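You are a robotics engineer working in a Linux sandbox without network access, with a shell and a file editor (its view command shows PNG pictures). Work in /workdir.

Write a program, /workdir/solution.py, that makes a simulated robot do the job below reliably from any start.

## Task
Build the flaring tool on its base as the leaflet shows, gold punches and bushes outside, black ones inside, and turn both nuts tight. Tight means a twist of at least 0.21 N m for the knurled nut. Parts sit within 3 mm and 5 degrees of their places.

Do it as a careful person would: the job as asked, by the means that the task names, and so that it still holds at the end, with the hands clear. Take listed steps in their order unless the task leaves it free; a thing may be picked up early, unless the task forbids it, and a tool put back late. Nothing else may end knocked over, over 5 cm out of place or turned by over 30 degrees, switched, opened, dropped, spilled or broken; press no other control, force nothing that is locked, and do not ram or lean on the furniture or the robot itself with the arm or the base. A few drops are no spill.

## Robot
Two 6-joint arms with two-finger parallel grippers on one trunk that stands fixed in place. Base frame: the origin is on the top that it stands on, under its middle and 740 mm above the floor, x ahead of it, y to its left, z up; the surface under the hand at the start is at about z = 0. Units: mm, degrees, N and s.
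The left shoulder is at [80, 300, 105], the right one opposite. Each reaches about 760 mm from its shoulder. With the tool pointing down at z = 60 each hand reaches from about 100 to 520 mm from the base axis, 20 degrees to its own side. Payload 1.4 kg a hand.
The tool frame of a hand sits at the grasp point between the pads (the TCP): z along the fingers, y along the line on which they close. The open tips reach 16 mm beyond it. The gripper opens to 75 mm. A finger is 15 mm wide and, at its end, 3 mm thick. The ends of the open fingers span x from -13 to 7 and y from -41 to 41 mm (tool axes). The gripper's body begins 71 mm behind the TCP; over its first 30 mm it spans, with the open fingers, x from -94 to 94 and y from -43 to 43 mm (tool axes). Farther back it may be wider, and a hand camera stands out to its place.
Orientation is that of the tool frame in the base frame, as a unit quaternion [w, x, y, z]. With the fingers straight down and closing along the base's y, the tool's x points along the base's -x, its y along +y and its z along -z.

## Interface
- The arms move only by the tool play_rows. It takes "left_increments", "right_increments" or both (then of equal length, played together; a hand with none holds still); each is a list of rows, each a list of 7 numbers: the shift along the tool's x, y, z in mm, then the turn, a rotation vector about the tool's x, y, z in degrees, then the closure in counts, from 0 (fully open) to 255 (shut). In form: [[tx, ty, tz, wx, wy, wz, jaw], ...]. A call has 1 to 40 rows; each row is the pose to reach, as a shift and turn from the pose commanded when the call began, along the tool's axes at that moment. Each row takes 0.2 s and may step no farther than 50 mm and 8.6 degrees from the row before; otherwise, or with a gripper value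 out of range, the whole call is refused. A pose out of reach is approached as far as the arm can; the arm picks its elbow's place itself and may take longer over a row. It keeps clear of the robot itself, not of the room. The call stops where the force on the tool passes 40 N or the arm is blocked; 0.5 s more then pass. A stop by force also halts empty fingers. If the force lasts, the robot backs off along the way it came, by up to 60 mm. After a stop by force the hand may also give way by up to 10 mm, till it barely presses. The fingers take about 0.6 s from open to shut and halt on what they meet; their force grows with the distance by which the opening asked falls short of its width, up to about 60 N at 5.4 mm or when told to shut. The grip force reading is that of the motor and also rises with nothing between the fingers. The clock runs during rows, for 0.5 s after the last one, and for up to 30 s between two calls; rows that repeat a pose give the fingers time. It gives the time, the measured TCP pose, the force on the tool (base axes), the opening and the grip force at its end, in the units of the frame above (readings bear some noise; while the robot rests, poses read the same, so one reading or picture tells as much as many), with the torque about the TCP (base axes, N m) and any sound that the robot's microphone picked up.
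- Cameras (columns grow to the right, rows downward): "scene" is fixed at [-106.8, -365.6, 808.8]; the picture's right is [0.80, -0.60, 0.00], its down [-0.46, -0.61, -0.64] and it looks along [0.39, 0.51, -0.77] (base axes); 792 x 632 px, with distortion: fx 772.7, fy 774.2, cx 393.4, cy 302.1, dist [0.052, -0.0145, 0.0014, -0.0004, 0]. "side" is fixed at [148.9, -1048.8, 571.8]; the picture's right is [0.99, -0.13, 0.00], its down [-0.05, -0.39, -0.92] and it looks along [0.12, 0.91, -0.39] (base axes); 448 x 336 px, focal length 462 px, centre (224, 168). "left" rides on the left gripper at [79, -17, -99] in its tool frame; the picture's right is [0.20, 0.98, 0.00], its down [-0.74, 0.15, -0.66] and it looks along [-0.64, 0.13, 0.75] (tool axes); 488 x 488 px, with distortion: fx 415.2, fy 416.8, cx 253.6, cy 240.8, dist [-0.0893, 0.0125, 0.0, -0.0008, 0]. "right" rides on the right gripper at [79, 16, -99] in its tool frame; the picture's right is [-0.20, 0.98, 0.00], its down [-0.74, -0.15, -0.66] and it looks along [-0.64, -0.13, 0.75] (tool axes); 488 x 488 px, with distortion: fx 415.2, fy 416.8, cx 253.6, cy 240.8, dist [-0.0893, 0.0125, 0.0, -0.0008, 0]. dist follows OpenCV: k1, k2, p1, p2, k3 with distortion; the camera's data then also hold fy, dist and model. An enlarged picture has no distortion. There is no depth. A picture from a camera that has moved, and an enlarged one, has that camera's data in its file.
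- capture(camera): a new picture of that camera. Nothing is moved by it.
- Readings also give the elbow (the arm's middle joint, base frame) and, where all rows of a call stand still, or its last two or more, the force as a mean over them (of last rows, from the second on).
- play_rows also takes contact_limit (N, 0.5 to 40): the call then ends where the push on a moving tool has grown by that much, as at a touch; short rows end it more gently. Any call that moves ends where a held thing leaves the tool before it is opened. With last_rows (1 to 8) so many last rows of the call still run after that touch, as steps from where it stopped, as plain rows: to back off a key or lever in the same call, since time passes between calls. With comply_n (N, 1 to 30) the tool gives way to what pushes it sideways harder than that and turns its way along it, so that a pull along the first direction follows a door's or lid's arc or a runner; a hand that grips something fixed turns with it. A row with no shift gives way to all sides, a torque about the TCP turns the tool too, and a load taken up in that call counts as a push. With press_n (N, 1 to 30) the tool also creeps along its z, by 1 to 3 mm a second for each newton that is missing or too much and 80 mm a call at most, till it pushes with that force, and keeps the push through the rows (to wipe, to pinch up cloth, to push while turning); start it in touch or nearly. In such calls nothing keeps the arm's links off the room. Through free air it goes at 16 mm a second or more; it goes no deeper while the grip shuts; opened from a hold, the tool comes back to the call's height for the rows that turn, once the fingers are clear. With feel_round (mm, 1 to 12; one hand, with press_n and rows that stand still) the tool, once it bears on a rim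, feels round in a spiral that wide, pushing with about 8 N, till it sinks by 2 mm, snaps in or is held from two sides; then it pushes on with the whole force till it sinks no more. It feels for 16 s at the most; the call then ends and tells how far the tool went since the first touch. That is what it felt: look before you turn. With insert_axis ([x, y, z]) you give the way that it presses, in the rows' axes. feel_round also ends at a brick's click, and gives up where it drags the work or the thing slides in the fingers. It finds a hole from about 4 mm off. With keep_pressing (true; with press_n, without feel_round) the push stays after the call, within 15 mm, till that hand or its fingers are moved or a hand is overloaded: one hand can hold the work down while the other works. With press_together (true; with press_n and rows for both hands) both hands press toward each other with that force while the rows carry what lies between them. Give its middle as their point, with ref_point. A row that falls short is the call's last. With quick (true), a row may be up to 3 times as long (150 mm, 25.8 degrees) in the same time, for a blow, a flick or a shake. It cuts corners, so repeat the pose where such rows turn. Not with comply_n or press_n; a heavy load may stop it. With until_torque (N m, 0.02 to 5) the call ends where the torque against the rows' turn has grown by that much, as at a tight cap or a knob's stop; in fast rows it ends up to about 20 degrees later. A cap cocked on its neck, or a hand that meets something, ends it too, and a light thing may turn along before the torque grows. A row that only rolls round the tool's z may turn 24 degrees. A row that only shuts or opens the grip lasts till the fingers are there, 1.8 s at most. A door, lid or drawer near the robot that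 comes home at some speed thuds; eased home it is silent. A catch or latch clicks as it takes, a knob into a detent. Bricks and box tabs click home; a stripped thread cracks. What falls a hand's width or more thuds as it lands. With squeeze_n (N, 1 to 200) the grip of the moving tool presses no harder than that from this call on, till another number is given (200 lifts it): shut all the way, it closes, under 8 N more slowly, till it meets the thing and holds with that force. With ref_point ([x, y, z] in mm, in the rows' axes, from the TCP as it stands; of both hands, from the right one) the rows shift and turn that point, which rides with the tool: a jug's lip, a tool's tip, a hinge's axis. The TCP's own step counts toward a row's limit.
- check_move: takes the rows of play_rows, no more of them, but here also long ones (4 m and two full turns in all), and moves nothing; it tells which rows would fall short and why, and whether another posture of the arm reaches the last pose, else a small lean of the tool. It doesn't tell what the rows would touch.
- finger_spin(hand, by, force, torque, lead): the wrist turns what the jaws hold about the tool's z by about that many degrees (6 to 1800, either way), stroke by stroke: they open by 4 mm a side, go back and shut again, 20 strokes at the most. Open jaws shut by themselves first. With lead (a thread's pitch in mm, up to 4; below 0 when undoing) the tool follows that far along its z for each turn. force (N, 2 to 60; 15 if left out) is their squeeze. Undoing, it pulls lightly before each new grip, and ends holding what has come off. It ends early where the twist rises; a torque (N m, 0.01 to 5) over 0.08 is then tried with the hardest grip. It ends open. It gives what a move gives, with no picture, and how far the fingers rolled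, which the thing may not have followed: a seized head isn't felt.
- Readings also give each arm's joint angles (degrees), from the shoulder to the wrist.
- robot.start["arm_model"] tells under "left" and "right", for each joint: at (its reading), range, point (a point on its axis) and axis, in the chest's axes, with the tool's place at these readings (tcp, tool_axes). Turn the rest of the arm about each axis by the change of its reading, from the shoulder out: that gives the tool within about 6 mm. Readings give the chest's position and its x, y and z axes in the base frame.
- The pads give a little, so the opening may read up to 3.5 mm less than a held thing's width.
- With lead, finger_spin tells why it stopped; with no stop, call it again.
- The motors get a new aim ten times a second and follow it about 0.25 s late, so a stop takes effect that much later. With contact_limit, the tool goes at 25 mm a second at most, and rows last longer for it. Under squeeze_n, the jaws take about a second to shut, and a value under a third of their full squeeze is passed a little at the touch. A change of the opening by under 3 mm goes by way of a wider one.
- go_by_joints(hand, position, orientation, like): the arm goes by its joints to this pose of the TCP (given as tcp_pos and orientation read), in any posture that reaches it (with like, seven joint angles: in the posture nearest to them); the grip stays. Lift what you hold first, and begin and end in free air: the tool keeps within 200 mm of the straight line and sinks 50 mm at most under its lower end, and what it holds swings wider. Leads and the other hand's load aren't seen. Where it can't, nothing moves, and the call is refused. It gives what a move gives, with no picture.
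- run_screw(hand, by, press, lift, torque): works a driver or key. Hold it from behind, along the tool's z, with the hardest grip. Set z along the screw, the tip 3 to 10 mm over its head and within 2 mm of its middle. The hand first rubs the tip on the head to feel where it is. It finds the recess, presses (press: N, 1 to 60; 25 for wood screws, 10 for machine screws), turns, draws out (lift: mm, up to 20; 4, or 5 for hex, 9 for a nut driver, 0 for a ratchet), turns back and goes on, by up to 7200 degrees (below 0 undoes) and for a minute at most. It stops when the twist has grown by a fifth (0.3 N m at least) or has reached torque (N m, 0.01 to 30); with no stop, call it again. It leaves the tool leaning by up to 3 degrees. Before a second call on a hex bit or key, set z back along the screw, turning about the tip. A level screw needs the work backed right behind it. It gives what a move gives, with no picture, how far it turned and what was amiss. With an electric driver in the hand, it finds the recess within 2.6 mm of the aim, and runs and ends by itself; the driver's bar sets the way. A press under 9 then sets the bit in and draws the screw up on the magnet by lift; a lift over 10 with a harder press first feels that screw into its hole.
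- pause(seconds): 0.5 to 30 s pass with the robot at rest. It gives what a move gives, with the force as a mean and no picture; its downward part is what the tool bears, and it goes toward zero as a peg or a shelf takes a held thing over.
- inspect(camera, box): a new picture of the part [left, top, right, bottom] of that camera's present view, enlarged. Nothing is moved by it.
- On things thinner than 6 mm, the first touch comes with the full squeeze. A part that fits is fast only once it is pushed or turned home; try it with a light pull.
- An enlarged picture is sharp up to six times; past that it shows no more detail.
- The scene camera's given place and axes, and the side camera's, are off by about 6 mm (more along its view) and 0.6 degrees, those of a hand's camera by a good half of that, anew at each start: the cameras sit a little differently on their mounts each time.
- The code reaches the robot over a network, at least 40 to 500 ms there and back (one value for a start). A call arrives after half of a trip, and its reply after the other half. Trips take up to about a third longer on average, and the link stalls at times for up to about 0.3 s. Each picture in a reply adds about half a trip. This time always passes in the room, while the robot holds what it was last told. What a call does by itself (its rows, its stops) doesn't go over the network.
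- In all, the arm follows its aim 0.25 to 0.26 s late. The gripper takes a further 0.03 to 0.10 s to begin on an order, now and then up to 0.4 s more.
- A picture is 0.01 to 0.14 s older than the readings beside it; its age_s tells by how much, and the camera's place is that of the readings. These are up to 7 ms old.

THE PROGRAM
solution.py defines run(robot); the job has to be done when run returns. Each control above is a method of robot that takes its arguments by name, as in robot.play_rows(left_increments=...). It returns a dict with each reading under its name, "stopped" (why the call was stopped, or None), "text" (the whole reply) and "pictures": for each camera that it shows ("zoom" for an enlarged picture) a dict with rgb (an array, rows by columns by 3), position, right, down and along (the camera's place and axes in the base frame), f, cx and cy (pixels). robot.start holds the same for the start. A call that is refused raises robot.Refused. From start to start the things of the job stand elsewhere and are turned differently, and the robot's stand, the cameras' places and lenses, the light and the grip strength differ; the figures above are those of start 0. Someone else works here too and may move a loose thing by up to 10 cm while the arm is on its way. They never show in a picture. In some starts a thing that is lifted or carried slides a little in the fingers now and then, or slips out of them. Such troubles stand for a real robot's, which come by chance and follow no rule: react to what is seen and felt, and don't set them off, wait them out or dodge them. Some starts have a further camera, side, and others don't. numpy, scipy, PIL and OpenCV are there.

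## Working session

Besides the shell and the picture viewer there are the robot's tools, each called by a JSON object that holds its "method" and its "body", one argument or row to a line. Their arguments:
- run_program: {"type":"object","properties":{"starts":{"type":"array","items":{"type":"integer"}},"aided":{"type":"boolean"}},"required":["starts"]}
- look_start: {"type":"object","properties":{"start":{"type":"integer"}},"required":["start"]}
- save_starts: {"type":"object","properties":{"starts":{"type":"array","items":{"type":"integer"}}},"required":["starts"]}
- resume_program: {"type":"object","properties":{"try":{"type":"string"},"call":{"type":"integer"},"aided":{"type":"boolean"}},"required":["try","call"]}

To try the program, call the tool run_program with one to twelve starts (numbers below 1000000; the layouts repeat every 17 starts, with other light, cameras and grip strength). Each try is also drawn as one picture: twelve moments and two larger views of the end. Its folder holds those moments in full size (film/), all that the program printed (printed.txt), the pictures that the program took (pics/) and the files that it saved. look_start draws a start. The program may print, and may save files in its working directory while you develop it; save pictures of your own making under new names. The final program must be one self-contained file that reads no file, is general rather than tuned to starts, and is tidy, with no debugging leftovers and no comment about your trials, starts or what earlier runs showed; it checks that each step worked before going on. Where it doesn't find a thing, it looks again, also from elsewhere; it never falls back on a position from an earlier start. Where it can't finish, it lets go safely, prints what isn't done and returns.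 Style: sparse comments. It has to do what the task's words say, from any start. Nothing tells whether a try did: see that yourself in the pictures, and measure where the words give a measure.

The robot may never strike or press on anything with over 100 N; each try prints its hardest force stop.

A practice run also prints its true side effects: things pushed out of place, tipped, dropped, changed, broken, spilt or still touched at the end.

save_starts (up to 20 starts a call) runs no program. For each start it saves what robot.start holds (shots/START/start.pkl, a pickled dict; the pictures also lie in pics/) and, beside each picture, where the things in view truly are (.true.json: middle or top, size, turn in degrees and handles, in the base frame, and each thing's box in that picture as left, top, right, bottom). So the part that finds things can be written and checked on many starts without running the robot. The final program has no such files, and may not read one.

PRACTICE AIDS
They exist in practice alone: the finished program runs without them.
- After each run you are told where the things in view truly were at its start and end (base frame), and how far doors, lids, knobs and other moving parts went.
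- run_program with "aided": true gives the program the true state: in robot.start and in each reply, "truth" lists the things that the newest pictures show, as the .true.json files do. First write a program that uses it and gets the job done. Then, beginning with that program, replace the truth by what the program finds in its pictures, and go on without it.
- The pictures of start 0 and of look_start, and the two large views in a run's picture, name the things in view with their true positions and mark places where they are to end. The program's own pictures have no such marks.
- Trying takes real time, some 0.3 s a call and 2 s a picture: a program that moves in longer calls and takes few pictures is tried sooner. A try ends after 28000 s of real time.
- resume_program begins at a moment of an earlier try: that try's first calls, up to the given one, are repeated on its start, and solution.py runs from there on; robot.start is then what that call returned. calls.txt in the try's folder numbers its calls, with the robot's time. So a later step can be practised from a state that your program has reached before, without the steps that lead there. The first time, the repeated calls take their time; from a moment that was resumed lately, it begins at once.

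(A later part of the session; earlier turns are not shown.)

```bash
cd /workdir; cat src/e_paths.py src/f_calib.py src/g_find.py
```

```text
from d_arm import *


# ---------------------------------------------------------------- free moves and viewpoints

JOINT_WEIGHT = np.array([1.0, 1.0, 0.8, 0.6, 0.6, 0.5])


def travel(a, b):
    return norm((a - b) * JOINT_WEIGHT, axis=-1)


def path_is_free(arm, way, solids, ends):
    """Far from its two ends a path needs more room than the ends themselves have."""
    q = np.concatenate([np.linspace(a, b, int(travel(a, b) / 1.5) + 2) for a, b in zip(way, way[1:])])
    tcp = arm.links(q)[-1][:, :3, 3]
    need = np.minimum(9, np.minimum(ends[0] - 0.8 + 0.1 * norm(tcp - tcp[0], axis=1),
                                    ends[1] - 0.8 + 0.1 * norm(tcp - tcp[-1], axis=1)))
    return all((arm.gaps(q[k::5], solids, arm.width, arm.load) >= need[k::5]).all() for k in range(min(5, len(q))))


def route(arm, start, goal, solids):
    ends = arm.gaps(np.array([start, goal]), solids, arm.width, arm.load)

    def raised(q, by):
        T = shift(z=by) @ arm.links(q)[-1]
        up = arm.solve(T)
        if arm.slack(up) < 0:
            up = np.clip(up, JOINT_LO + arm.errors[:6], JOINT_HI + arm.errors[:6] - 2)
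        return up

    def tucked(q):
        return np.array([q[0], -15, 100, 75, q[4], q[5]])

    leave = [[], [raised(start, 35)], [raised(start, 80)], [raised(start, 130)], [raised(start, 60), tucked(start)]]
    enter = [[], [raised(goal, 35)], [raised(goal, 80)], [raised(goal, 130)], [tucked(goal), raised(goal, 60)]]
    ways = [np.array([start] + a + b + [goal]) for a in leave for b in enter]
    ways.sort(key=lambda w: travel(w[1:], w[:-1]).sum())
    for way in ways:
        if path_is_free(arm, way, solids, ends):
            return way[1:]
    rng = np.random.default_rng(0)
    for _ in range(150):
        via = [np.clip(q + rng.normal(0, 1, 6) * (12, 12, 12, 12, 20, 30) - (0, 10, 0, 0, 0, 0),
                       JOINT_LO + 6, JOINT_HI - 6) for q in (start, goal)]
        if path_is_free(arm, np.array([start] + via + [goal]), solids, ends):
            return via + [goal]
    raise Trouble("no free path for the %s arm" % arm.name)


def viewpoints(arm, point, distances):
    """Joint angles that show a point above the fingers, and the slant of each line of sight."""
    yaw, pitch, lean, far = grid(np.arange(0, 360, 15), (-30, -15, 0, 15, 30), (-30, -15, 0, 15, 30), distances)
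    T = turn(2, yaw) @ DOWN @ turn(1, pitch) @ turn(0, lean)
    at = arm.mount[:3, 3] + far[:, None] * (arm.mount[:3, :3] @ unit(np.array([0, -0.2, 1])))
    T[:, :3, 3] = point - (T[:, :3, :3] @ at[..., None])[..., 0]
    q = arm.solve(T)
    ok = arm.slack(q) > 2
    eyes = (T[ok] @ arm.mount)[:, :3, 3]
    return q[ok], eyes, angle(eyes - point, UP)


def first_free(arm, q, cost, solids, width, need=9.0, load=None):
    order = np.argsort(cost)
    order = order[np.isfinite(cost[order])]
    for part in np.array_split(order, len(order) // 60 + 1) if len(order) else ():
        free = part[arm.gaps(q[part], solids, width, load) >= need]
        if len(free):
            return free[0]
    return None
from e_paths import *


# ---------------------------------------------------------------- calibration

ERROR_SPREAD = np.r_[1.2, 1.2, 1.2, 2, 2, 2.5, 0.05, 0.08, 0.5, 0.6, [4.0] * 3, [0.3] * 3, 0.35, 0.35, 2, 2, 0.7]
ARM_NOISE = np.r_[[0.5] * 3, [0.12] * 3]


class Fingertips:
    """The outline that the two fingers show to their own camera."""
    CORNERS = np.array([(-29.3, 0.8, -10.6), (-14.8, 0, 5.4), (-5.1, 0, 15.6), (5.3, 0, 15.4), (5.4, 2.8, 16),
                        (5.3, 4.8, 5.4), (5.3, 7.4, -9.6)])
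    lo = hi = np.array([0, 0, TIP])
    solids = ()

    def __init__(self, width):
        ends = [(self.CORNERS + (0, width / 2, 0)) * (1, s, 1) for s in (-1, 1)]
        self.sides = [(a, b) for e in ends for a, b in zip(e, e[1:])]

    def outline(self, eye, spacing):
        t = np.linspace(0.15, 0.85, 8)[:, None]
        return (np.concatenate([a + (b - a) * t for a, b in self.sides]),
                np.repeat([unit(b - a) for a, b in self.sides], len(t), 0))


def fit_fingertips(view):
    view.mask[:] = 0
    tips = Thing(Fingertips(view.arm.width), view.tool)
    sight = unit(tips.centre - view.eye) @ view.tool[:3, :3]
    return Fit(view, [tips], (8, 8, 8, 0.01, 0.01, 0.01), axes=view.tool[:3, :3], reach=1.0, search=11,
               tries=[np.r_[d * sight, 0, 0, 0] for d in np.arange(-18, 19, 1.5)])


class Calibration:
    """Finds joint offsets, sag and camera mounts from views of things that lie flat on the table."""

    def __init__(self, arms):
        self.arms, self.marks, self.sights = arms, [], []
        self.centre = {arm: np.zeros(21) for arm in arms}
        self.spread = {arm: ERROR_SPREAD.copy() for arm in arms}

    def set_mount(self, arm, fit):
        arm.errors[10:13] -= twist(inv(fit.pivot) @ fit.move @ fit.pivot)[:3]
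        self.centre[arm][10:13], self.spread[arm][10:13] = arm.errors[10:13], 0.05

    def landmark(self, T):
        self.marks.append((twist(T)[[0, 1, 5]],) * 2)
        return len(self.marks) - 1

    def pose(self, mark):
        x, y, yaw = self.marks[mark][1]
        return flat(x, y, 0, yaw)

    def add(self, view, mark, fit):
        seen = fit.move @ fit.pivot
        lever = np.eye(6)
        lever[:3, 3:] = np.radians(np.cross(np.eye(3), seen[:3, 3] - view.tool[:3, 3])).T
        C = inv(fit.info + 1e-3 * np.eye(6)) + lever * ARM_NOISE ** 2 @ lever.T
        self.sights.append((view.arm, view.read, mark, inv(view.T) @ seen, inv(fit.T) @ seen,
                            np.linalg.cholesky(inv(C)).T))

    def misfit(self, x):
        marks = x[42:].reshape(-1, 3)
        out = []
        for arm, errors in zip(self.arms, x[:42].reshape(2, 21)):
            arm.errors = errors
            own = [s[1:] for s in self.sights if s[0] is arm]
            if own:
                q, mark, seen, offset, weight = map(np.array, zip(*own))
                T = flat(*marks[mark, :2].T, 0, marks[mark, 2]) @ offset
                d = twist(inv(arm.links(q + arm.bend(q))[-1] @ arm.mount @ seen) @ T)
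                out.append((weight @ d[..., None])[..., 0])
        return np.concatenate(out)

    def solve(self):
        centre = np.concatenate([self.centre[a] for a in self.arms] + [m[0] for m in self.marks])
        prior = 1 / np.concatenate([self.spread[a] for a in self.arms] + [(15, 15, 2)] * len(self.marks)) ** 2
        x = np.concatenate([a.errors for a in self.arms] + [m[1] for m in self.marks])
        for k in range(4):
            r = self.misfit(x)
            weight = np.repeat(1 / (1 + (r * r).sum(1) / 30) if k else np.ones(len(r)), 6)
            J = np.stack([(self.misfit(x + d) - r).ravel() for d in np.eye(len(x)) * 1e-3], 1) / 1e-3
            x = x - np.linalg.solve(J.T * weight @ J + np.diag(prior), J.T @ (weight * r.ravel()) + prior * (x - centre))
        self.marks = [(m[0], now) for m, now in zip(self.marks, x[42:].reshape(-1, 3))]
        return self.misfit(x)
from f_calib import *


# ---------------------------------------------------------------- finding things

TABLE = np.array([(40.0, 720.0), (-640.0, 720.0)])


def colour_map(view, colour):
    """Where the picture has this colour, judged against the table's colour in the same camera."""
    if not hasattr(view, "shades"):
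        c = np.log((cv2.GaussianBlur(view.rgb.astype(np.float32), (0, 0), 0.9) + 4) / (view.white + 4))
        view.shades = c.mean(2), c[..., 0] - c[..., 1], c[..., 1] - c[..., 2]
    light, red, yellow = view.shades
    if colour == "gold":
        return (yellow > 0.36) & (red > -0.1) & (red < 0.45)
    if colour == "red":
        return (red > 0.28) & (yellow < 0.1)
    if colour == "blue":
        return (yellow < -0.36) & (red + yellow < -0.6) & (light > -1.1)
    if colour == "black":
        return (light < -0.72) & (yellow < 0.12) & (red < 0.2) & (red + yellow > -0.75)
    if colour == "wood":
        return (red > 0.07) & (red < 0.3) & (yellow > 0.08) & (yellow < 0.45)
    if colour == "steel":
        return (red + 1.5 * yellow - 0.2 * np.maximum(light, 0) < -0.2) & (light > -0.65) & (red + yellow > -0.6)
    table = (abs(red) < 0.09) & (yellow < 0.1) & (yellow - 0.3 * np.maximum(light, 0) > -0.11) & (light > -0.7)
    return table if colour == "table" else ~table & ~colour_map(view, "wood")


def sample(view, image, P):
    """The image's value where each point falls, 0 where it cannot be seen."""
    uv = view.project(P)
    ok = view.shows(uv, 1)
    out = np.zeros(ok.shape, np.float32)
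    u, v = np.round(uv[ok]).astype(int).T
    out[ok] = image[v, u]
    return out


def colour_share(view, thing, others=()):
    """How much of what can be seen of a thing has its colour."""
    hulls = [s.corners() for s in thing.solids()[:None if thing.shape.round else 1]]
    if thing.shape is DOWEL and abs(thing.T[2, 2]) > 0.8:
        hulls = [H[H[:, 2] > thing.centre[2]] for H in hulls]
    v, u = np.nonzero(view.paint(hulls) > view.mask)
    pick = slice(None, None, len(u) // 300 + 1)
    u, v = u[pick], v[pick]
    P = view.eye + view.ray(np.stack([u, v], 1)) * (norm(thing.centre - view.eye) - thing.shape.hi[1])
    seen = colour_map(view, thing.shape.colour)[v, u][~hidden(P, view.eye, others)]
    return seen.sum() / max(len(seen), 1)


def seen_share(view, thing, others=()):
    P = apply(thing.T, thing.shape.edges[::len(thing.shape.edges) // 60, 0])
    return (view.shows(view.project(P)) & ~hidden(P + 3 * unit(view.eye - P), view.eye, others, 1.0)).mean()


def slab_guesses(view, shape, z, known, count):
    """The level poses, with the underside at z, at which a big thing's top best covers its colour."""
    lo, hi = shape.solids[0].corners().min(0), shape.solids[0].corners().max(0)
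    x, y = grid(np.linspace(lo[0] + 5, hi[0] - 5, 10), np.linspace(lo[1] + 5, hi[1] - 5, 5))
    inner = np.stack([x, y, np.full_like(x, hi[2])], 1)
    rim = (abs(x - x.mean()) > np.ptp(x) / 2.01, abs(y) > np.ptp(y) / 2.01)
    outer = np.concatenate([inner[rim[k]] + 15 * np.sign(inner[rim[k]] - inner.mean(0)) * np.eye(3)[k] for k in (0, 1)])
    image = colour_map(view, shape.colour) * np.float32(2) - 1
    image[view.cover(t for t in known if t.shape.colour == shape.colour or t.shape is LEAFLET) > 0] = -1
    if shape is RACK:
        image[view.cover(t for t in known if t.shape in PLATES) > 0] = 0
    if shape is LEAFLET:
        x, y = grid(np.arange(470, 680, 10), np.arange(-350, 400, 12))
        inner = grid((4, 40, 90, 140), np.linspace(-203, 203, 16), [0]).T
        outer = np.concatenate([apply(inv(LEAFLET_SLANT), grid([-12], np.linspace(-200, 200, 14), [0]).T),
                                grid((10, 30, 50, 70), (-238, -222, 222, 238), [0]).T])
        turns = turn(2, np.arange(-15, 16, 2.5)) @ LEAFLET_SLANT
    else:
        x, y = grid(*(np.arange(*span, hi[1] / 13 + 3) for span in TABLE))
        near = cv2.dilate(np.where(view.mask, 0, image), np.ones((7, 7)))
        ok = np.sum([sample(view, near, np.stack([x + u, y + v, 0 * x + z + hi[2]], 1)) > 0
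                     for u, v in grid((-0.6, 0, 0.6), (-0.6, 0, 0.6)).T * hi[1]], 0) > 2
        x, y, turns = x[ok], y[ok], turn(2, np.arange(0, 360 if shape is BOARD else 180, 5))
    terms = [(image, inner), (-image, outer)]
    if shape is BOARD:
        terms += [(colour_map(view, colour) * np.float32(1.5),
                   np.concatenate([grid((u - 5, u + 5), (v - 5, v + 5), [w + part.hi[2] - 3]).T
                                   for part, u, v, w in BOARD_STOCK if part.colour == colour]))
                  for colour in ("gold", "blue", "black")]
    at = np.stack([x, y, 0 * x + z], 1)
    score = np.array([sum(sample(view, values, at[:, None] + apply(R, P)).mean(1) for values, P in terms) for R in turns])
    found = []
    while len(found) < count and score.size and score.max() > 0.4:
        k, i = np.unravel_index(score.argmax(), score.shape)
        found += [shift(*at[i]) @ turns[k] @ R for R in turn(2, [0, 90] if shape is RACK else [0])]
        score[:, norm(at - at[i], axis=1) < 30] = -2
    return found


def stocked(board):
    return [Thing(shape, board.T @ shift(x, y, z), board) for shape, x, y, z in BOARD_STOCK]


def find_slab(view, shape, known):
    """The best place of a big thing in a view, with its worth."""
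    others, loose, found = solids_of(known), shape in PLATES, [(0.0, None)]
    for T in slab_guesses(view, shape, 12 * loose, known, 4):
        thing = Thing(shape, T)
        fit = Fit(view, [thing] + (stocked(thing) if shape is BOARD else []),
                  (12, 12, 10, 6, 5, 3) if loose else (12, 12, 5, 0.7, 0.7, 3), others,
                  T[:3, :3] if loose else np.eye(3), 5, 16 if loose else 40, spins(UP, 4.5), 2)
        thing.T = fit.T
        log('      slab', shape.name, thing.centre, round(fit.support, 2), round(colour_share(view, thing, others), 2), round(seen_share(view, thing), 2))
        if seen_share(view, thing) > 0.4 and colour_share(view, thing, others) > 0.35:
            found.append((fit.support, thing))
        if found[-1][0] > 0.8:
            break
    return max(found, key=lambda f: f[0])


def floor_under(P, supports):
    z = np.zeros(P.shape[:-1])
    for s in supports:
        over = (abs(s.local(P))[..., :2] < s.half[:2]).all(-1)
        z = np.maximum(z, over * (s.T[2, 3] + s.half[2]))
    return z


def skin(shape, spacing):
    """Points on a shape's edges and barrels."""
    P = [shape.edges[::max(1, round(spacing / shape.pitch)), 0]]
    for x, y, r, z0, z1 in shape.barrels:
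        a, z = grid(np.arange(8) * np.pi / 4, np.arange(z0, z1, spacing))
        P.append(np.stack([x + r * np.cos(a), y + r * np.sin(a), z], 1))
    return np.concatenate(P)


def height_above(shape, T, supports):
    P = apply(T, skin(shape, 3))
    return (P[..., 2] - floor_under(P, supports)).min(-1)


def resting_tilts(shape):
    if shape in PUNCH.values():
        return 83, 180
    if shape in BUSH.values():
        return 0, 82, 90, 180
    return 0, 90


def pin_guesses(view, shape, blob, corner, supports):
    """Poses of a turned part whose silhouette best matches a blob, with how well they do."""
    v, u = np.nonzero(blob)
    uv = np.array([u.mean(), v.mean()]) + corner
    middle = (shape.lo + shape.hi) / 2
    near = [s for s in supports if min(s.distance(view.ground(uv, z)) for z in (10, 40)) < 22]
    levels = {0} | {round(s.T[2, 3] + s.extent[2]) for s in near}
    stances = [(tilt, level, 0.1 * (tilt == 180)) for tilt in resting_tilts(shape) for level in levels]
    stances += [(0, level - shape.shank, 0.05) for level in levels if 0 < shape.shank < level]
    stances += [(tilt, 0, 0.12) for tilt in (35, 50, 65, 115, 135) if near and shape.hi[2] > 20]
    found = []
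    for tilt, level, odd in stances:
        for R in turn(2, np.arange(0, 360, 15) if tilt % 180 else [0]) @ turn(1, tilt):
            hulls = [apply(R, s.corners() - middle) for s in shape.solids]
            low = min(H[:, 2].min() for H in hulls)
            for cut in (-20, 3, 18) if shape is DOWEL and tilt == 0 else [-99]:
                part = [np.maximum(H, (-99, -99, cut)) for H in hulls]
                lump = np.average([H.mean(0) for H in part], 0, [s.half[0] * s.half[2] for s in shape.solids])
                centre = view.ground(uv, level - low + lump[2]) - lump
                canvas = np.zeros(blob.shape, np.uint8)
                for H in part:
                    outline = cv2.convexHull(np.int32((view.project(H + centre) - corner) * 4))
                    cv2.fillConvexPoly(canvas, outline, 1, shift=2)
                overlap = (canvas & blob).sum() / (canvas | blob).sum()
                found.append((overlap - odd, tilt, level, shift(*centre) @ R @ shift(*-middle)))
    found.sort(key=lambda f: -f[0])
    out = []
    for overlap, tilt, level, T in found[:60]:
        if overlap > max(0.25, found[0][0] - 0.25) and sum(o[1:3] == (tilt, level) for o in out) < 2:
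            if level not in levels or -8 < height_above(shape, T, near) < 3:
                out.append((overlap, tilt, level, T))
    return [(overlap, T) for overlap, _, _, T in out[:5]]


def blobs(view, colour, blank):
    """Patches of one colour, each as a cut-out mask, the cut-out's corner and its area in square mm."""
    image = np.uint8(colour_map(view, colour) & (blank == 0) & (view.mask == 0))
    image = cv2.morphologyEx(image, cv2.MORPH_CLOSE, np.ones((3, 3)))
    count, labels, stats, centres = cv2.connectedComponentsWithStats(image)
    for k in range(1, count):
        x, y, w, h, pixels = stats[k]
        scale = view.scale(view.ground(centres[k], 10))
        if pixels > 10 and 25 < pixels / scale ** 2 < 1800 and max(w, h) < 60 * scale:
            pad = int(20 * scale)
            blob = np.pad(np.uint8(labels[y:y + h, x:x + w] == k), pad)
            cv2.fillPoly(blob, cv2.findContours(blob, cv2.RETR_EXTERNAL, cv2.CHAIN_APPROX_NONE)[0], 1)
            yield blob, np.array([x - pad, y - pad]), view.ground(centres[k], 10)


def find_pins(view, shapes, known):
    """The turned parts of these shapes that a view shows besides the known things, each with its worth."""
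    others, found = solids_of(known), []
    supports = solids_of(t for t in known if not t.shape.round and t.shape is not LEAFLET)
    bores = [rod(apply(t.T, (x, y, z - 1)), apply(t.T, (x, y, z)), r + 2) for t in known for x, y, z, r, _ in t.shape.holes]
    for colour in sorted({shape.colour for shape in shapes}):
        alike = [t for t in known if t.shape.colour == colour or t.shape.round or t.shape is LEAFLET]
        covered = solids_of(alike) + bores + solids_of(t for t in known if t.shape is BASE)[1:]
        blank = view.paint([Solid(s.T, s.half + 2, s.rounded).corners() for s in covered])
        for blob, corner, at in blobs(view, colour, blank):
            if not ((TABLE[:, 0] < at[:2]) & (at[:2] < TABLE[:, 1])).all():
                continue
            fits = [(0.0, None)]
            for shape in (s for s in PINS if s.colour == colour):
                for overlap, T in pin_guesses(view, shape, blob, corner, supports):
                    lying = abs(T[2, 2]) < 0.94
                    fit = Fit(view, [Thing(shape, T)], (4, 4, 1, 1 + 2 * lying, 1 + 2 * lying, 8), others, reach=2,
                              search=6, tries=spins(UP, 8 * lying, 4), keep=2 - lying)
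                    if fit.support > 0.45 and seen_share(view, Thing(shape, fit.T), others) > 0.6:
                        fits.append((fit.score + fit.support / 2 + overlap / 2, Thing(shape, fit.T)))
            worth, thing = max(fits, key=lambda f: f[0])
            if thing:
                log('      pin', thing.shape.name, thing.centre, round(worth, 2), 'tilt', round(angle(thing.T[:3, 2], UP)), round(heading(thing.T[:3, 2])))
            if worth > 0.9 and thing.shape in shapes:
                found.append((worth, thing))
    return found
```

```bash
cd /workdir; cat src/h_plan.py src/i_bench.py src/j_survey.py
```

```text
from g_find import *


# ---------------------------------------------------------------- choosing holds

def holds(shape):
    """Poses that a part may have in the tool frame, and a cost for each."""
    if shape.round:
        lean, depth, offset, roll = grid(np.arange(-70, 71, 5) if shape is not NUT else [0], (3, 7, 11, 13), [0], [0])
    else:
        lean, depth, offset, roll = grid(np.arange(-35, 36, 5), (7, 10.5, 13), (-30, -15, 0, 15, 30), (-10, -5, 0, 5, 10))
    G = shift(z=depth) @ turn(1, lean) @ turn(0, roll) @ DOWN @ shift(-offset, 0, -shape.grip)
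    return G, 0.4 * depth + 4 * (depth > 12) + 0.012 * offset ** 2 + 2.5 * abs(roll) + 0.05 * abs(lean)


def twins(shape, T):
    """Poses in which a part looks the same and the jaws could close on it about level."""
    if not shape.round:
        return T @ turn(2, [0, 180])
    if abs(T[2, 2]) > 0.94:
        return T @ turn(2, np.arange(0, 360, 15))
    out = T @ turn(2, heading(T[2, :2]) + (np.arange(-30, 31, 5) + [[0], [180]]).ravel())
    return np.concatenate([out, out @ shift(z=shape.hi[2]) @ DOWN]) if shape in (DOWEL, SPRING) else out


class Site:
    """The ways in which an arm can come straight down to a part at T, or set it there, with each hold.

    The way down starts rise above T; the jaws may open at any of the heights in drops.
    """

    def __init__(self, arm, shape, G, T, rise, solids, gape, drops=(0,), screens=()):
        self.arm, self.width = arm, min(shape.width + gape, FULL_OPEN)
        self.solids = solids + Thing(shape, T).solids()
        poses = twins(shape, T)
        self.drop = np.repeat(drops, len(poses)).astype(float)
        self.poses = np.tile(poses, (len(drops), 1, 1))
        self.tool = self.poses @ inv(G)[:, None]
        self.rises = self.drop + (rise - self.drop) * np.array([0, 0.1, 0.25, 0.45, 0.7, 1])[:, None]
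        slack = np.minimum(*[arm.slack(arm.solve(shift(z=z) @ self.tool)) for z in self.rises[[0, -1]]])
        tilt = angle(self.tool[..., :3, 2], -UP)
        roll = abs(90 - angle(self.tool[..., :3, 1], UP)) * shape.round
        eyes = (shift(z=rise) @ self.tool @ arm.mount)[..., :3, 3]
        blind = sum(s.blocks(T[:3, 3] + rise * UP, eyes, -4) for s in screens)
        cost = (40 / np.maximum(slack, 1) + 0.05 * tilt + 0.6 * roll + 0.5 * self.drop + 8 * blind
                + 0.3 * np.maximum(angle(eyes - T[:3, 3] - rise * UP, UP) - 65, 0))
        low = (shift(z=self.drop) @ self.tool)[..., 2, :]
        on_table = low[..., 3] + TIP * low[..., 2] - 5 * abs(low[..., 0]) - self.width / 2 * abs(low[..., 1]) < 0.5
        self.cost = np.where((slack > 1.5) & ~on_table, cost, np.inf)

    def best(self, hold, limit=np.inf):
        order = np.argsort(self.cost[hold])
        order = order[self.cost[hold, order] < limit]
        for part in np.split(order, [4, 16]):
            for z in self.rises:
                if len(part):
                    q = self.arm.solve(shift(z=z[part]) @ self.tool[hold, part])
                    part = part[(self.arm.gaps(q, self.solids, self.width) > 0.5) & (self.arm.slack(q) > 1)]
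            if len(part):
                return Stop(self, hold, part[0])
        return None


class Stop:
    def __init__(self, site, hold, k):
        self.cost, self.width, self.drop = site.cost[hold, k], site.width, site.drop[k]
        self.part, self.tool, self.rise = site.poses[k], site.tool[hold, k], site.rises[-1, k]


def best_pair(pick, place, hold_cost, limit=np.inf):
    """The cheapest hold that serves at both sites: its cost, its number and the two stops."""
    least = place.cost.min(1)
    bound = hold_cost + pick.cost.min(1) + least
    best = None
    for hold in np.argsort(bound):
        if bound[hold] >= limit:
            break
        first = pick.best(hold, limit - hold_cost[hold] - least[hold])
        second = first and place.best(hold, limit - hold_cost[hold] - first.cost)
        if second:
            best = hold_cost[hold] + first.cost + second.cost, hold, first, second
            limit = best[0] - 2
    return best
from h_plan import *


# ---------------------------------------------------------------- what is known of the table

FIXTURES = ([rod((0, 0, 0), (0, 0, 110), 58), rod((0, 0, 60), (-170, 0, 560), 30)]
            + [box((20, y - 105, 0), (100, y + 105, 5)) for y in (-300, 300)])


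BLANKET = box((30, -900, 0), (900, 900, 42))


class Bench:
    def __init__(self, robot):
        self.robot = robot
        self.arms = [Arm(robot, "left"), Arm(robot, "right")]
        self.scene_pose = camera_pose(robot.start["pictures"]["scene"])
        self.things, self.base, self.board = [], None, None
        self.screens, self.limits = [box((120, -900, 0), (900, 900, 105))], [680, 520, 520]
        self.white, self.refuted = {}, []

    def other(self, arm):
        return self.arms[arm is self.arms[0]]

    def room(self, *but):
        far, left, right = self.limits
        walls = [box((far, -2000, 0), (2000, 2000, 900)), box((-900, left, 0), (2000, 2000, 900)),
                 box((-900, -2000, 0), (2000, -right - 60, 150))]
        return (FIXTURES + walls + self.screens
                + solids_of(t for t in self.things if t not in but and t.on not in self.arms))

    def group(self, thing):
        return [thing] + [t for t in self.things if t.on is thing]

    def loose(self, shape=None):
        return [t for t in self.things if t.shape in ([shape] if shape else PINS + PLATES) and t.on in (None, self.board)]

    def relocate(self, thing, T):
        move = T @ inv(thing.T)
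        for t in self.group(thing):
            t.T = move @ t.T

    def go(self, arm, q, hold=1):
        stopped = arm.follow(route(arm, arm.q, q, self.room() + self.other(arm).solids(30) + [BLANKET]), hold=hold)
        if stopped:
            raise Trouble("the %s arm was stopped: %s" % (arm.name, stopped))
        if arm.held is None:
            arm.resync()

    def park(self, arm):
        if travel(arm.q, arm.rest) > 6:
            self.go(arm, arm.rest)

    def unveil(self, P):
        """Folds both arms so that they hide few of these points from the scene camera."""
        for arm in self.arms:
            read, ranked = arm.read, []
            for yaw, fold in itertools.product((-25, 0, 25, 50), ((-33, 120, 70), (-15, 120, 58), (-35, 110, 80))):
                arm.read = np.array([yaw * arm.side, *fold, 0, 0.0])
                if arm.gaps(arm.read[None], self.room(), FULL_OPEN)[0] > 9:
                    ranked.append((hidden(P, self.scene_pose[:3, 3], arm.solids()).sum() - 0.1 * yaw, list(arm.read)))
            arm.read = read
            if ranked and travel(arm.q, min(ranked)[1]) > 6:
                self.go(arm, np.array(min(ranked)[1]))

    def scene_view(self, box=None):
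        if box is None:
            picture = self.robot.capture(camera="scene")["pictures"]["scene"]
        else:
            picture = self.robot.inspect(camera="scene", box=[int(v) for v in box])["pictures"]["zoom"]
        view = View(picture, self.scene_pose)
        bodies = [Solid(s.T, s.half + 8, s.rounded) for s in FIXTURES] + self.arms[0].solids() + self.arms[1].solids()
        view.paint([s.corners() for s in bodies], view.mask)
        return self.tinted(view, "scene", box is None)

    def hand_view(self, arm):
        view = arm.look()
        view.paint([s.corners() for s in FIXTURES + self.other(arm).solids() + arm.solids()[:1]], view.mask)
        return self.tinted(view, arm.name, True)

    def tinted(self, view, camera, whole):
        """Notes the table's colour in this camera."""
        if whole:
            uv = np.int32(grid(np.arange(4, view.size[0], 6), np.arange(4, view.size[1], 6)).T)
            x, y, _ = view.ground(uv).T
            bare = (view.mask | view.cover(self.things))[uv[:, 1], uv[:, 0]] == 0
            uv = uv[bare & (x > 60) & (x < self.limits[0] - 100) & (y < self.limits[1]) & (-y < self.limits[2] - 100)]
            if len(uv) > 200:
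                self.white[camera] = np.median(view.rgb[uv[:, 1], uv[:, 0]], 0)
        view.white = self.white.get(camera, np.median(view.rgb, (0, 1)))
        return view

    def widen(self, view):
        """Moves the walls out as far as bare table is seen."""
        out, table = np.arange(500, 860, 10), colour_map(view, "table")
        for k, across in enumerate((np.arange(-500, 500, 20), np.arange(100, 700, 15), np.arange(100, 700, 15))):
            a, b = np.meshgrid(out * (1, 1, -1)[k], across, indexing="ij")
            seen = sample(view, table, np.stack([a, b, 0 * a] if k == 0 else [b, a, 0 * a], -1)).sum(1) > 6
            self.limits[k] = max([self.limits[k], *(out[seen] - 15)])

    def look_from(self, arm, point, distances, prefer=lambda sight: 0):
        """Takes an arm to where its camera has a clear view of a point; gives the line of sight, or None."""
        q, eyes, slant = viewpoints(arm, point, distances)
        cost = (2 * np.maximum(slant - 35, 0) + 0.15 * travel(q, arm.q) + prefer(unit(eyes - point))
                + 0.1 * norm(eyes - point, axis=1))
        cost += 100 * np.any([s.blocks(point, eyes) for s in self.room() if s.distance(point) > 8], 0)
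        self.park(self.other(arm))
        k = first_free(arm, q, cost, self.room() + self.other(arm).solids(30) + [BLANKET], FULL_OPEN)
        if k is not None:
            arm.jaw = 0
            self.go(arm, q[k], hold=3)
            return unit(eyes[k] - point)

    def nearer(self, point):
        return self.arms[int(point[1] < 0)]
from i_bench import *


# ---------------------------------------------------------------- the first look round

def calibrate(bench):
    """Each arm looks at the base and the board from several sides."""
    calibration = Calibration(bench.arms)
    marks = {thing: calibration.landmark(thing.T) for thing in (bench.base, bench.board)}
    for arm in bench.arms:
        visited, good = [], 0
        bench.park(bench.other(arm))
        while good < 7 and len(visited) < 12:
            target = bench.board if arm.side > 0 and len(visited) % 3 != 2 else bench.base
            point = target.T[:3, 3] + 30 * UP
            q, eyes, slant = viewpoints(arm, point, (280, 340, 420))
            cost = 3 * np.maximum(slant - 45, 0) + 0.15 * travel(q, arm.q) + 0.1 * norm(eyes - point, axis=1)
            cost -= np.min([travel(q, v) for v in visited], 0) if visited else 0
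            k = first_free(arm, q, cost, bench.room() + bench.other(arm).solids(30) + [BLANKET], FULL_OPEN)
            if k is None:
                raise Trouble("the %s arm finds no place to look from" % arm.name)
            bench.go(arm, q[k], hold=3)
            if not visited:
                calibration.set_mount(arm, fit_fingertips(arm.look((110, 100, 400, 390))))
            visited.append(q[k])
            view, used = arm.look(), False
            for thing in sorted(marks, key=lambda t: t is not target):
                arm.repose(view)
                if thing is target or view.shows(view.project(thing.centre[None]))[0]:
                    group = bench.group(thing)
                    search, spin = (55, 6) if good + used == 0 else (25, 3) if good < 4 else (10, 0)
                    fit = Fit(view, group, (15, 15, 15, 3, 3, 3), bench.room(*group), reach=6 if good < 3 else 4,
                              search=search, tries=spins(view.eye - thing.centre, spin), keep=2)
                    if fit.support > 0.5 and fit.count > 150:
                        calibration.add(view, marks[thing], fit)
                        calibration.solve()
                        used = True
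                        for t, mark in marks.items():
                            bench.relocate(t, calibration.pose(mark))
            good += used
        if good < 3:
            raise Trouble("the %s camera does not see the base" % arm.name)


WANTED = {PUNCH_PLATE: 1, DIE_PLATE: 1, BACKING_PLATE: 1, RACK: 1, DOWEL: 2, COLLAR: 2, SPRING: 2, NUT: 2,
          **{shape: 2 for shape in [*BUSH.values(), *PUNCH.values()]}}


def missing(bench):
    return [shape for shape, count in WANTED.items() if sum(t.shape is shape for t in bench.things) < count]


def table_cells(bench):
    x, y = grid(np.arange(110, min(bench.limits[0] - 20, 690), 22), np.arange(20 - bench.limits[2], bench.limits[1] - 20, 22))
    P = np.stack([x, y, 0 * x], 1)
    P[:, 2] = floor_under(P, [t.solids()[0] for t in bench.things if not t.shape.round and t.shape is not LEAFLET]) + 6
    under = hidden(P, np.array([400, 0, 1e5]), solids_of(t for t in bench.things if t.shape is LEAFLET) + FIXTURES)
    return P[~under]


def sees(bench, view, P):
    return view.shows(view.project(P), 12) & ~hidden(P, view.eye, solids_of(bench.things))


def tiles(bench, view, P):
    """Enlarged parts of the scene picture that cover these points."""
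    uv, size = view.project(P), view.size / 3.2
    left = np.ones(len(uv), bool)
    while left.any():
        corners = np.clip(uv[left][::3] - size / 2, 0, view.size - size)
        holds = ((uv > corners[:, None] + 14 * (corners[:, None] > 0))
                 & (uv < corners[:, None] + size - 14 * (corners[:, None] + size < view.size - 1))).all(2)
        k = (holds & left).sum(1).argmax()
        if not (holds[k] & left).any():
            return
        left &= ~holds[k]
        yield bench.scene_view(np.r_[corners[k], corners[k] + size])


def lookouts(bench):
    """Wide views of the table, each with the closer views that go with it: the scene camera's, then the hands'."""
    P = table_cells(bench)
    unseen = np.ones(len(P), bool)
    for _ in range(2):
        bench.unveil(P[unseen])
        view = bench.scene_view()
        fresh = unseen & sees(bench, view, P)
        unseen &= ~fresh
        yield view, tiles(bench, view, P[fresh])
    for _ in range(2):
        while unseen.any():
            busy = np.min([norm(P[unseen] - t.centre, axis=1) for t in bench.things if t.shape is not LEAFLET], 0)
            crowd = (norm(P[unseen][:, None] - P[unseen], axis=2) < 110) @ (1 / (40 + busy) ** 2)
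            point = P[unseen][crowd.argmax()]
            unseen &= norm(P - point, axis=1) > 35
            arm = bench.nearer(point)
            if bench.look_from(arm, point, (230, 280, 330)) is not None:
                view = bench.hand_view(arm)
                unseen &= ~(sees(bench, view, P) & (norm(P - view.eye, axis=1) < 380))
                yield view, [view]
        unseen[:] = True


def look_over(bench, arm, thing):
    """Places a plate by views from two sides; tells whether it is there."""
    C, sights = np.diag(np.square([8.0, 8, 6, 5, 5, 4])), []
    for search in (30, 8):
        sight = bench.look_from(arm, thing.centre, (240, 290, 340), lambda s: 30 * abs(s @ thing.T[:3, 0]) + sum(
            2 * np.maximum(45 - angle(s, earlier), 0) for earlier in sights))
        if sight is None:
            break
        fit = Fit(bench.hand_view(arm), [thing], C, bench.room(thing), reach=5, search=search,
                  tries=spins(UP, 6 * (not sights), 2))
        if fit.support < 0.5:
            return False
        thing.T, C = fit.T, fit.covariance + np.diag(np.square([0.8] * 3 + [0.3] * 3))
        sights.append(sight)
    return True


def forget(bench, thing):
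    bench.things.remove(thing)
    bench.refuted.append(thing)


def search(bench):
    """Looks round until every part is found."""
    if not missing(bench):
        return
    for wide, close in lookouts(bench):
        bench.widen(wide)
        plates = []
        for shape in (s for s in missing(bench) if not s.round):
            worth, thing = find_slab(wide, shape, bench.things)
            if worth > 0.55:
                bench.things.append(thing)
                plates += [thing] * (shape in PLATES)
        shapes = [s for s in missing(bench) if s.round]
        found = [f for view in close for f in find_pins(view, shapes, bench.things)] if shapes else []
        for worth, thing in sorted(found, key=lambda f: -f[0]):
            known = bench.things + bench.refuted * (wide.arm is None)
            if thing.shape in missing(bench) and all(norm(thing.centre - t.centre) > 9 for t in known if t.shape.round):
                bench.things.append(thing)
        for thing in plates:
            if not look_over(bench, bench.nearer(thing.centre), thing):
                forget(bench, thing)
        log('  missing', [s.name for s in missing(bench)], bench.limits)
        if not missing(bench) or missing(bench) == [RACK] and wide.arm:
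            return
    raise Trouble("cannot find the " + ", ".join(shape.name for shape in missing(bench)))


def survey(bench):
    found, P = {}, table_cells(bench)
    for _ in range(3):
        bench.unveil(P)
        view = bench.scene_view()
        bench.widen(view)
        for shape in (s for s in (BOARD, BASE, LEAFLET) if s not in found):
            worth, thing = find_slab(view, shape, bench.things)
            if worth > 0.55:
                found[shape] = thing
                bench.things += [thing] + (stocked(thing) if shape is BOARD else [])
        P = P[~sees(bench, view, P)]
        if len(found) == 3:
            break
    if BASE not in found or BOARD not in found:
        raise Trouble("cannot find the base and the parts block")
    bench.base, bench.board = found[BASE], found[BOARD]
    for thing in (bench.base, bench.board):
        at = view.ground(view.project(thing.centre), thing.centre[2] - thing.T[2, 3])
        bench.relocate(thing, flat(*at[:2], 0, heading(thing.T[:2, 0])))
    bench.screens = [] if LEAFLET in found else [box((540, -350, 0), (900, 450, 260))]
    calibrate(bench)
    now = [t for t in bench.things if t.shape is not LEAFLET]
    fit = Fit(view, now, (10, 10, 10, 0.8, 0.8, 0.8), reach=4, search=30, tries=spins(UP, 1.5))
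    bench.scene_pose = inv(fit.move) @ bench.scene_pose
    if LEAFLET in found:
        leaflet = found[LEAFLET]
        leaflet.T = inv(fit.move) @ leaflet.T
        bench.screens = [box((85, -209, 0), (160, 209, 140)).moved(leaflet.T @ inv(LEAFLET_SLANT))]
    search(bench)
```

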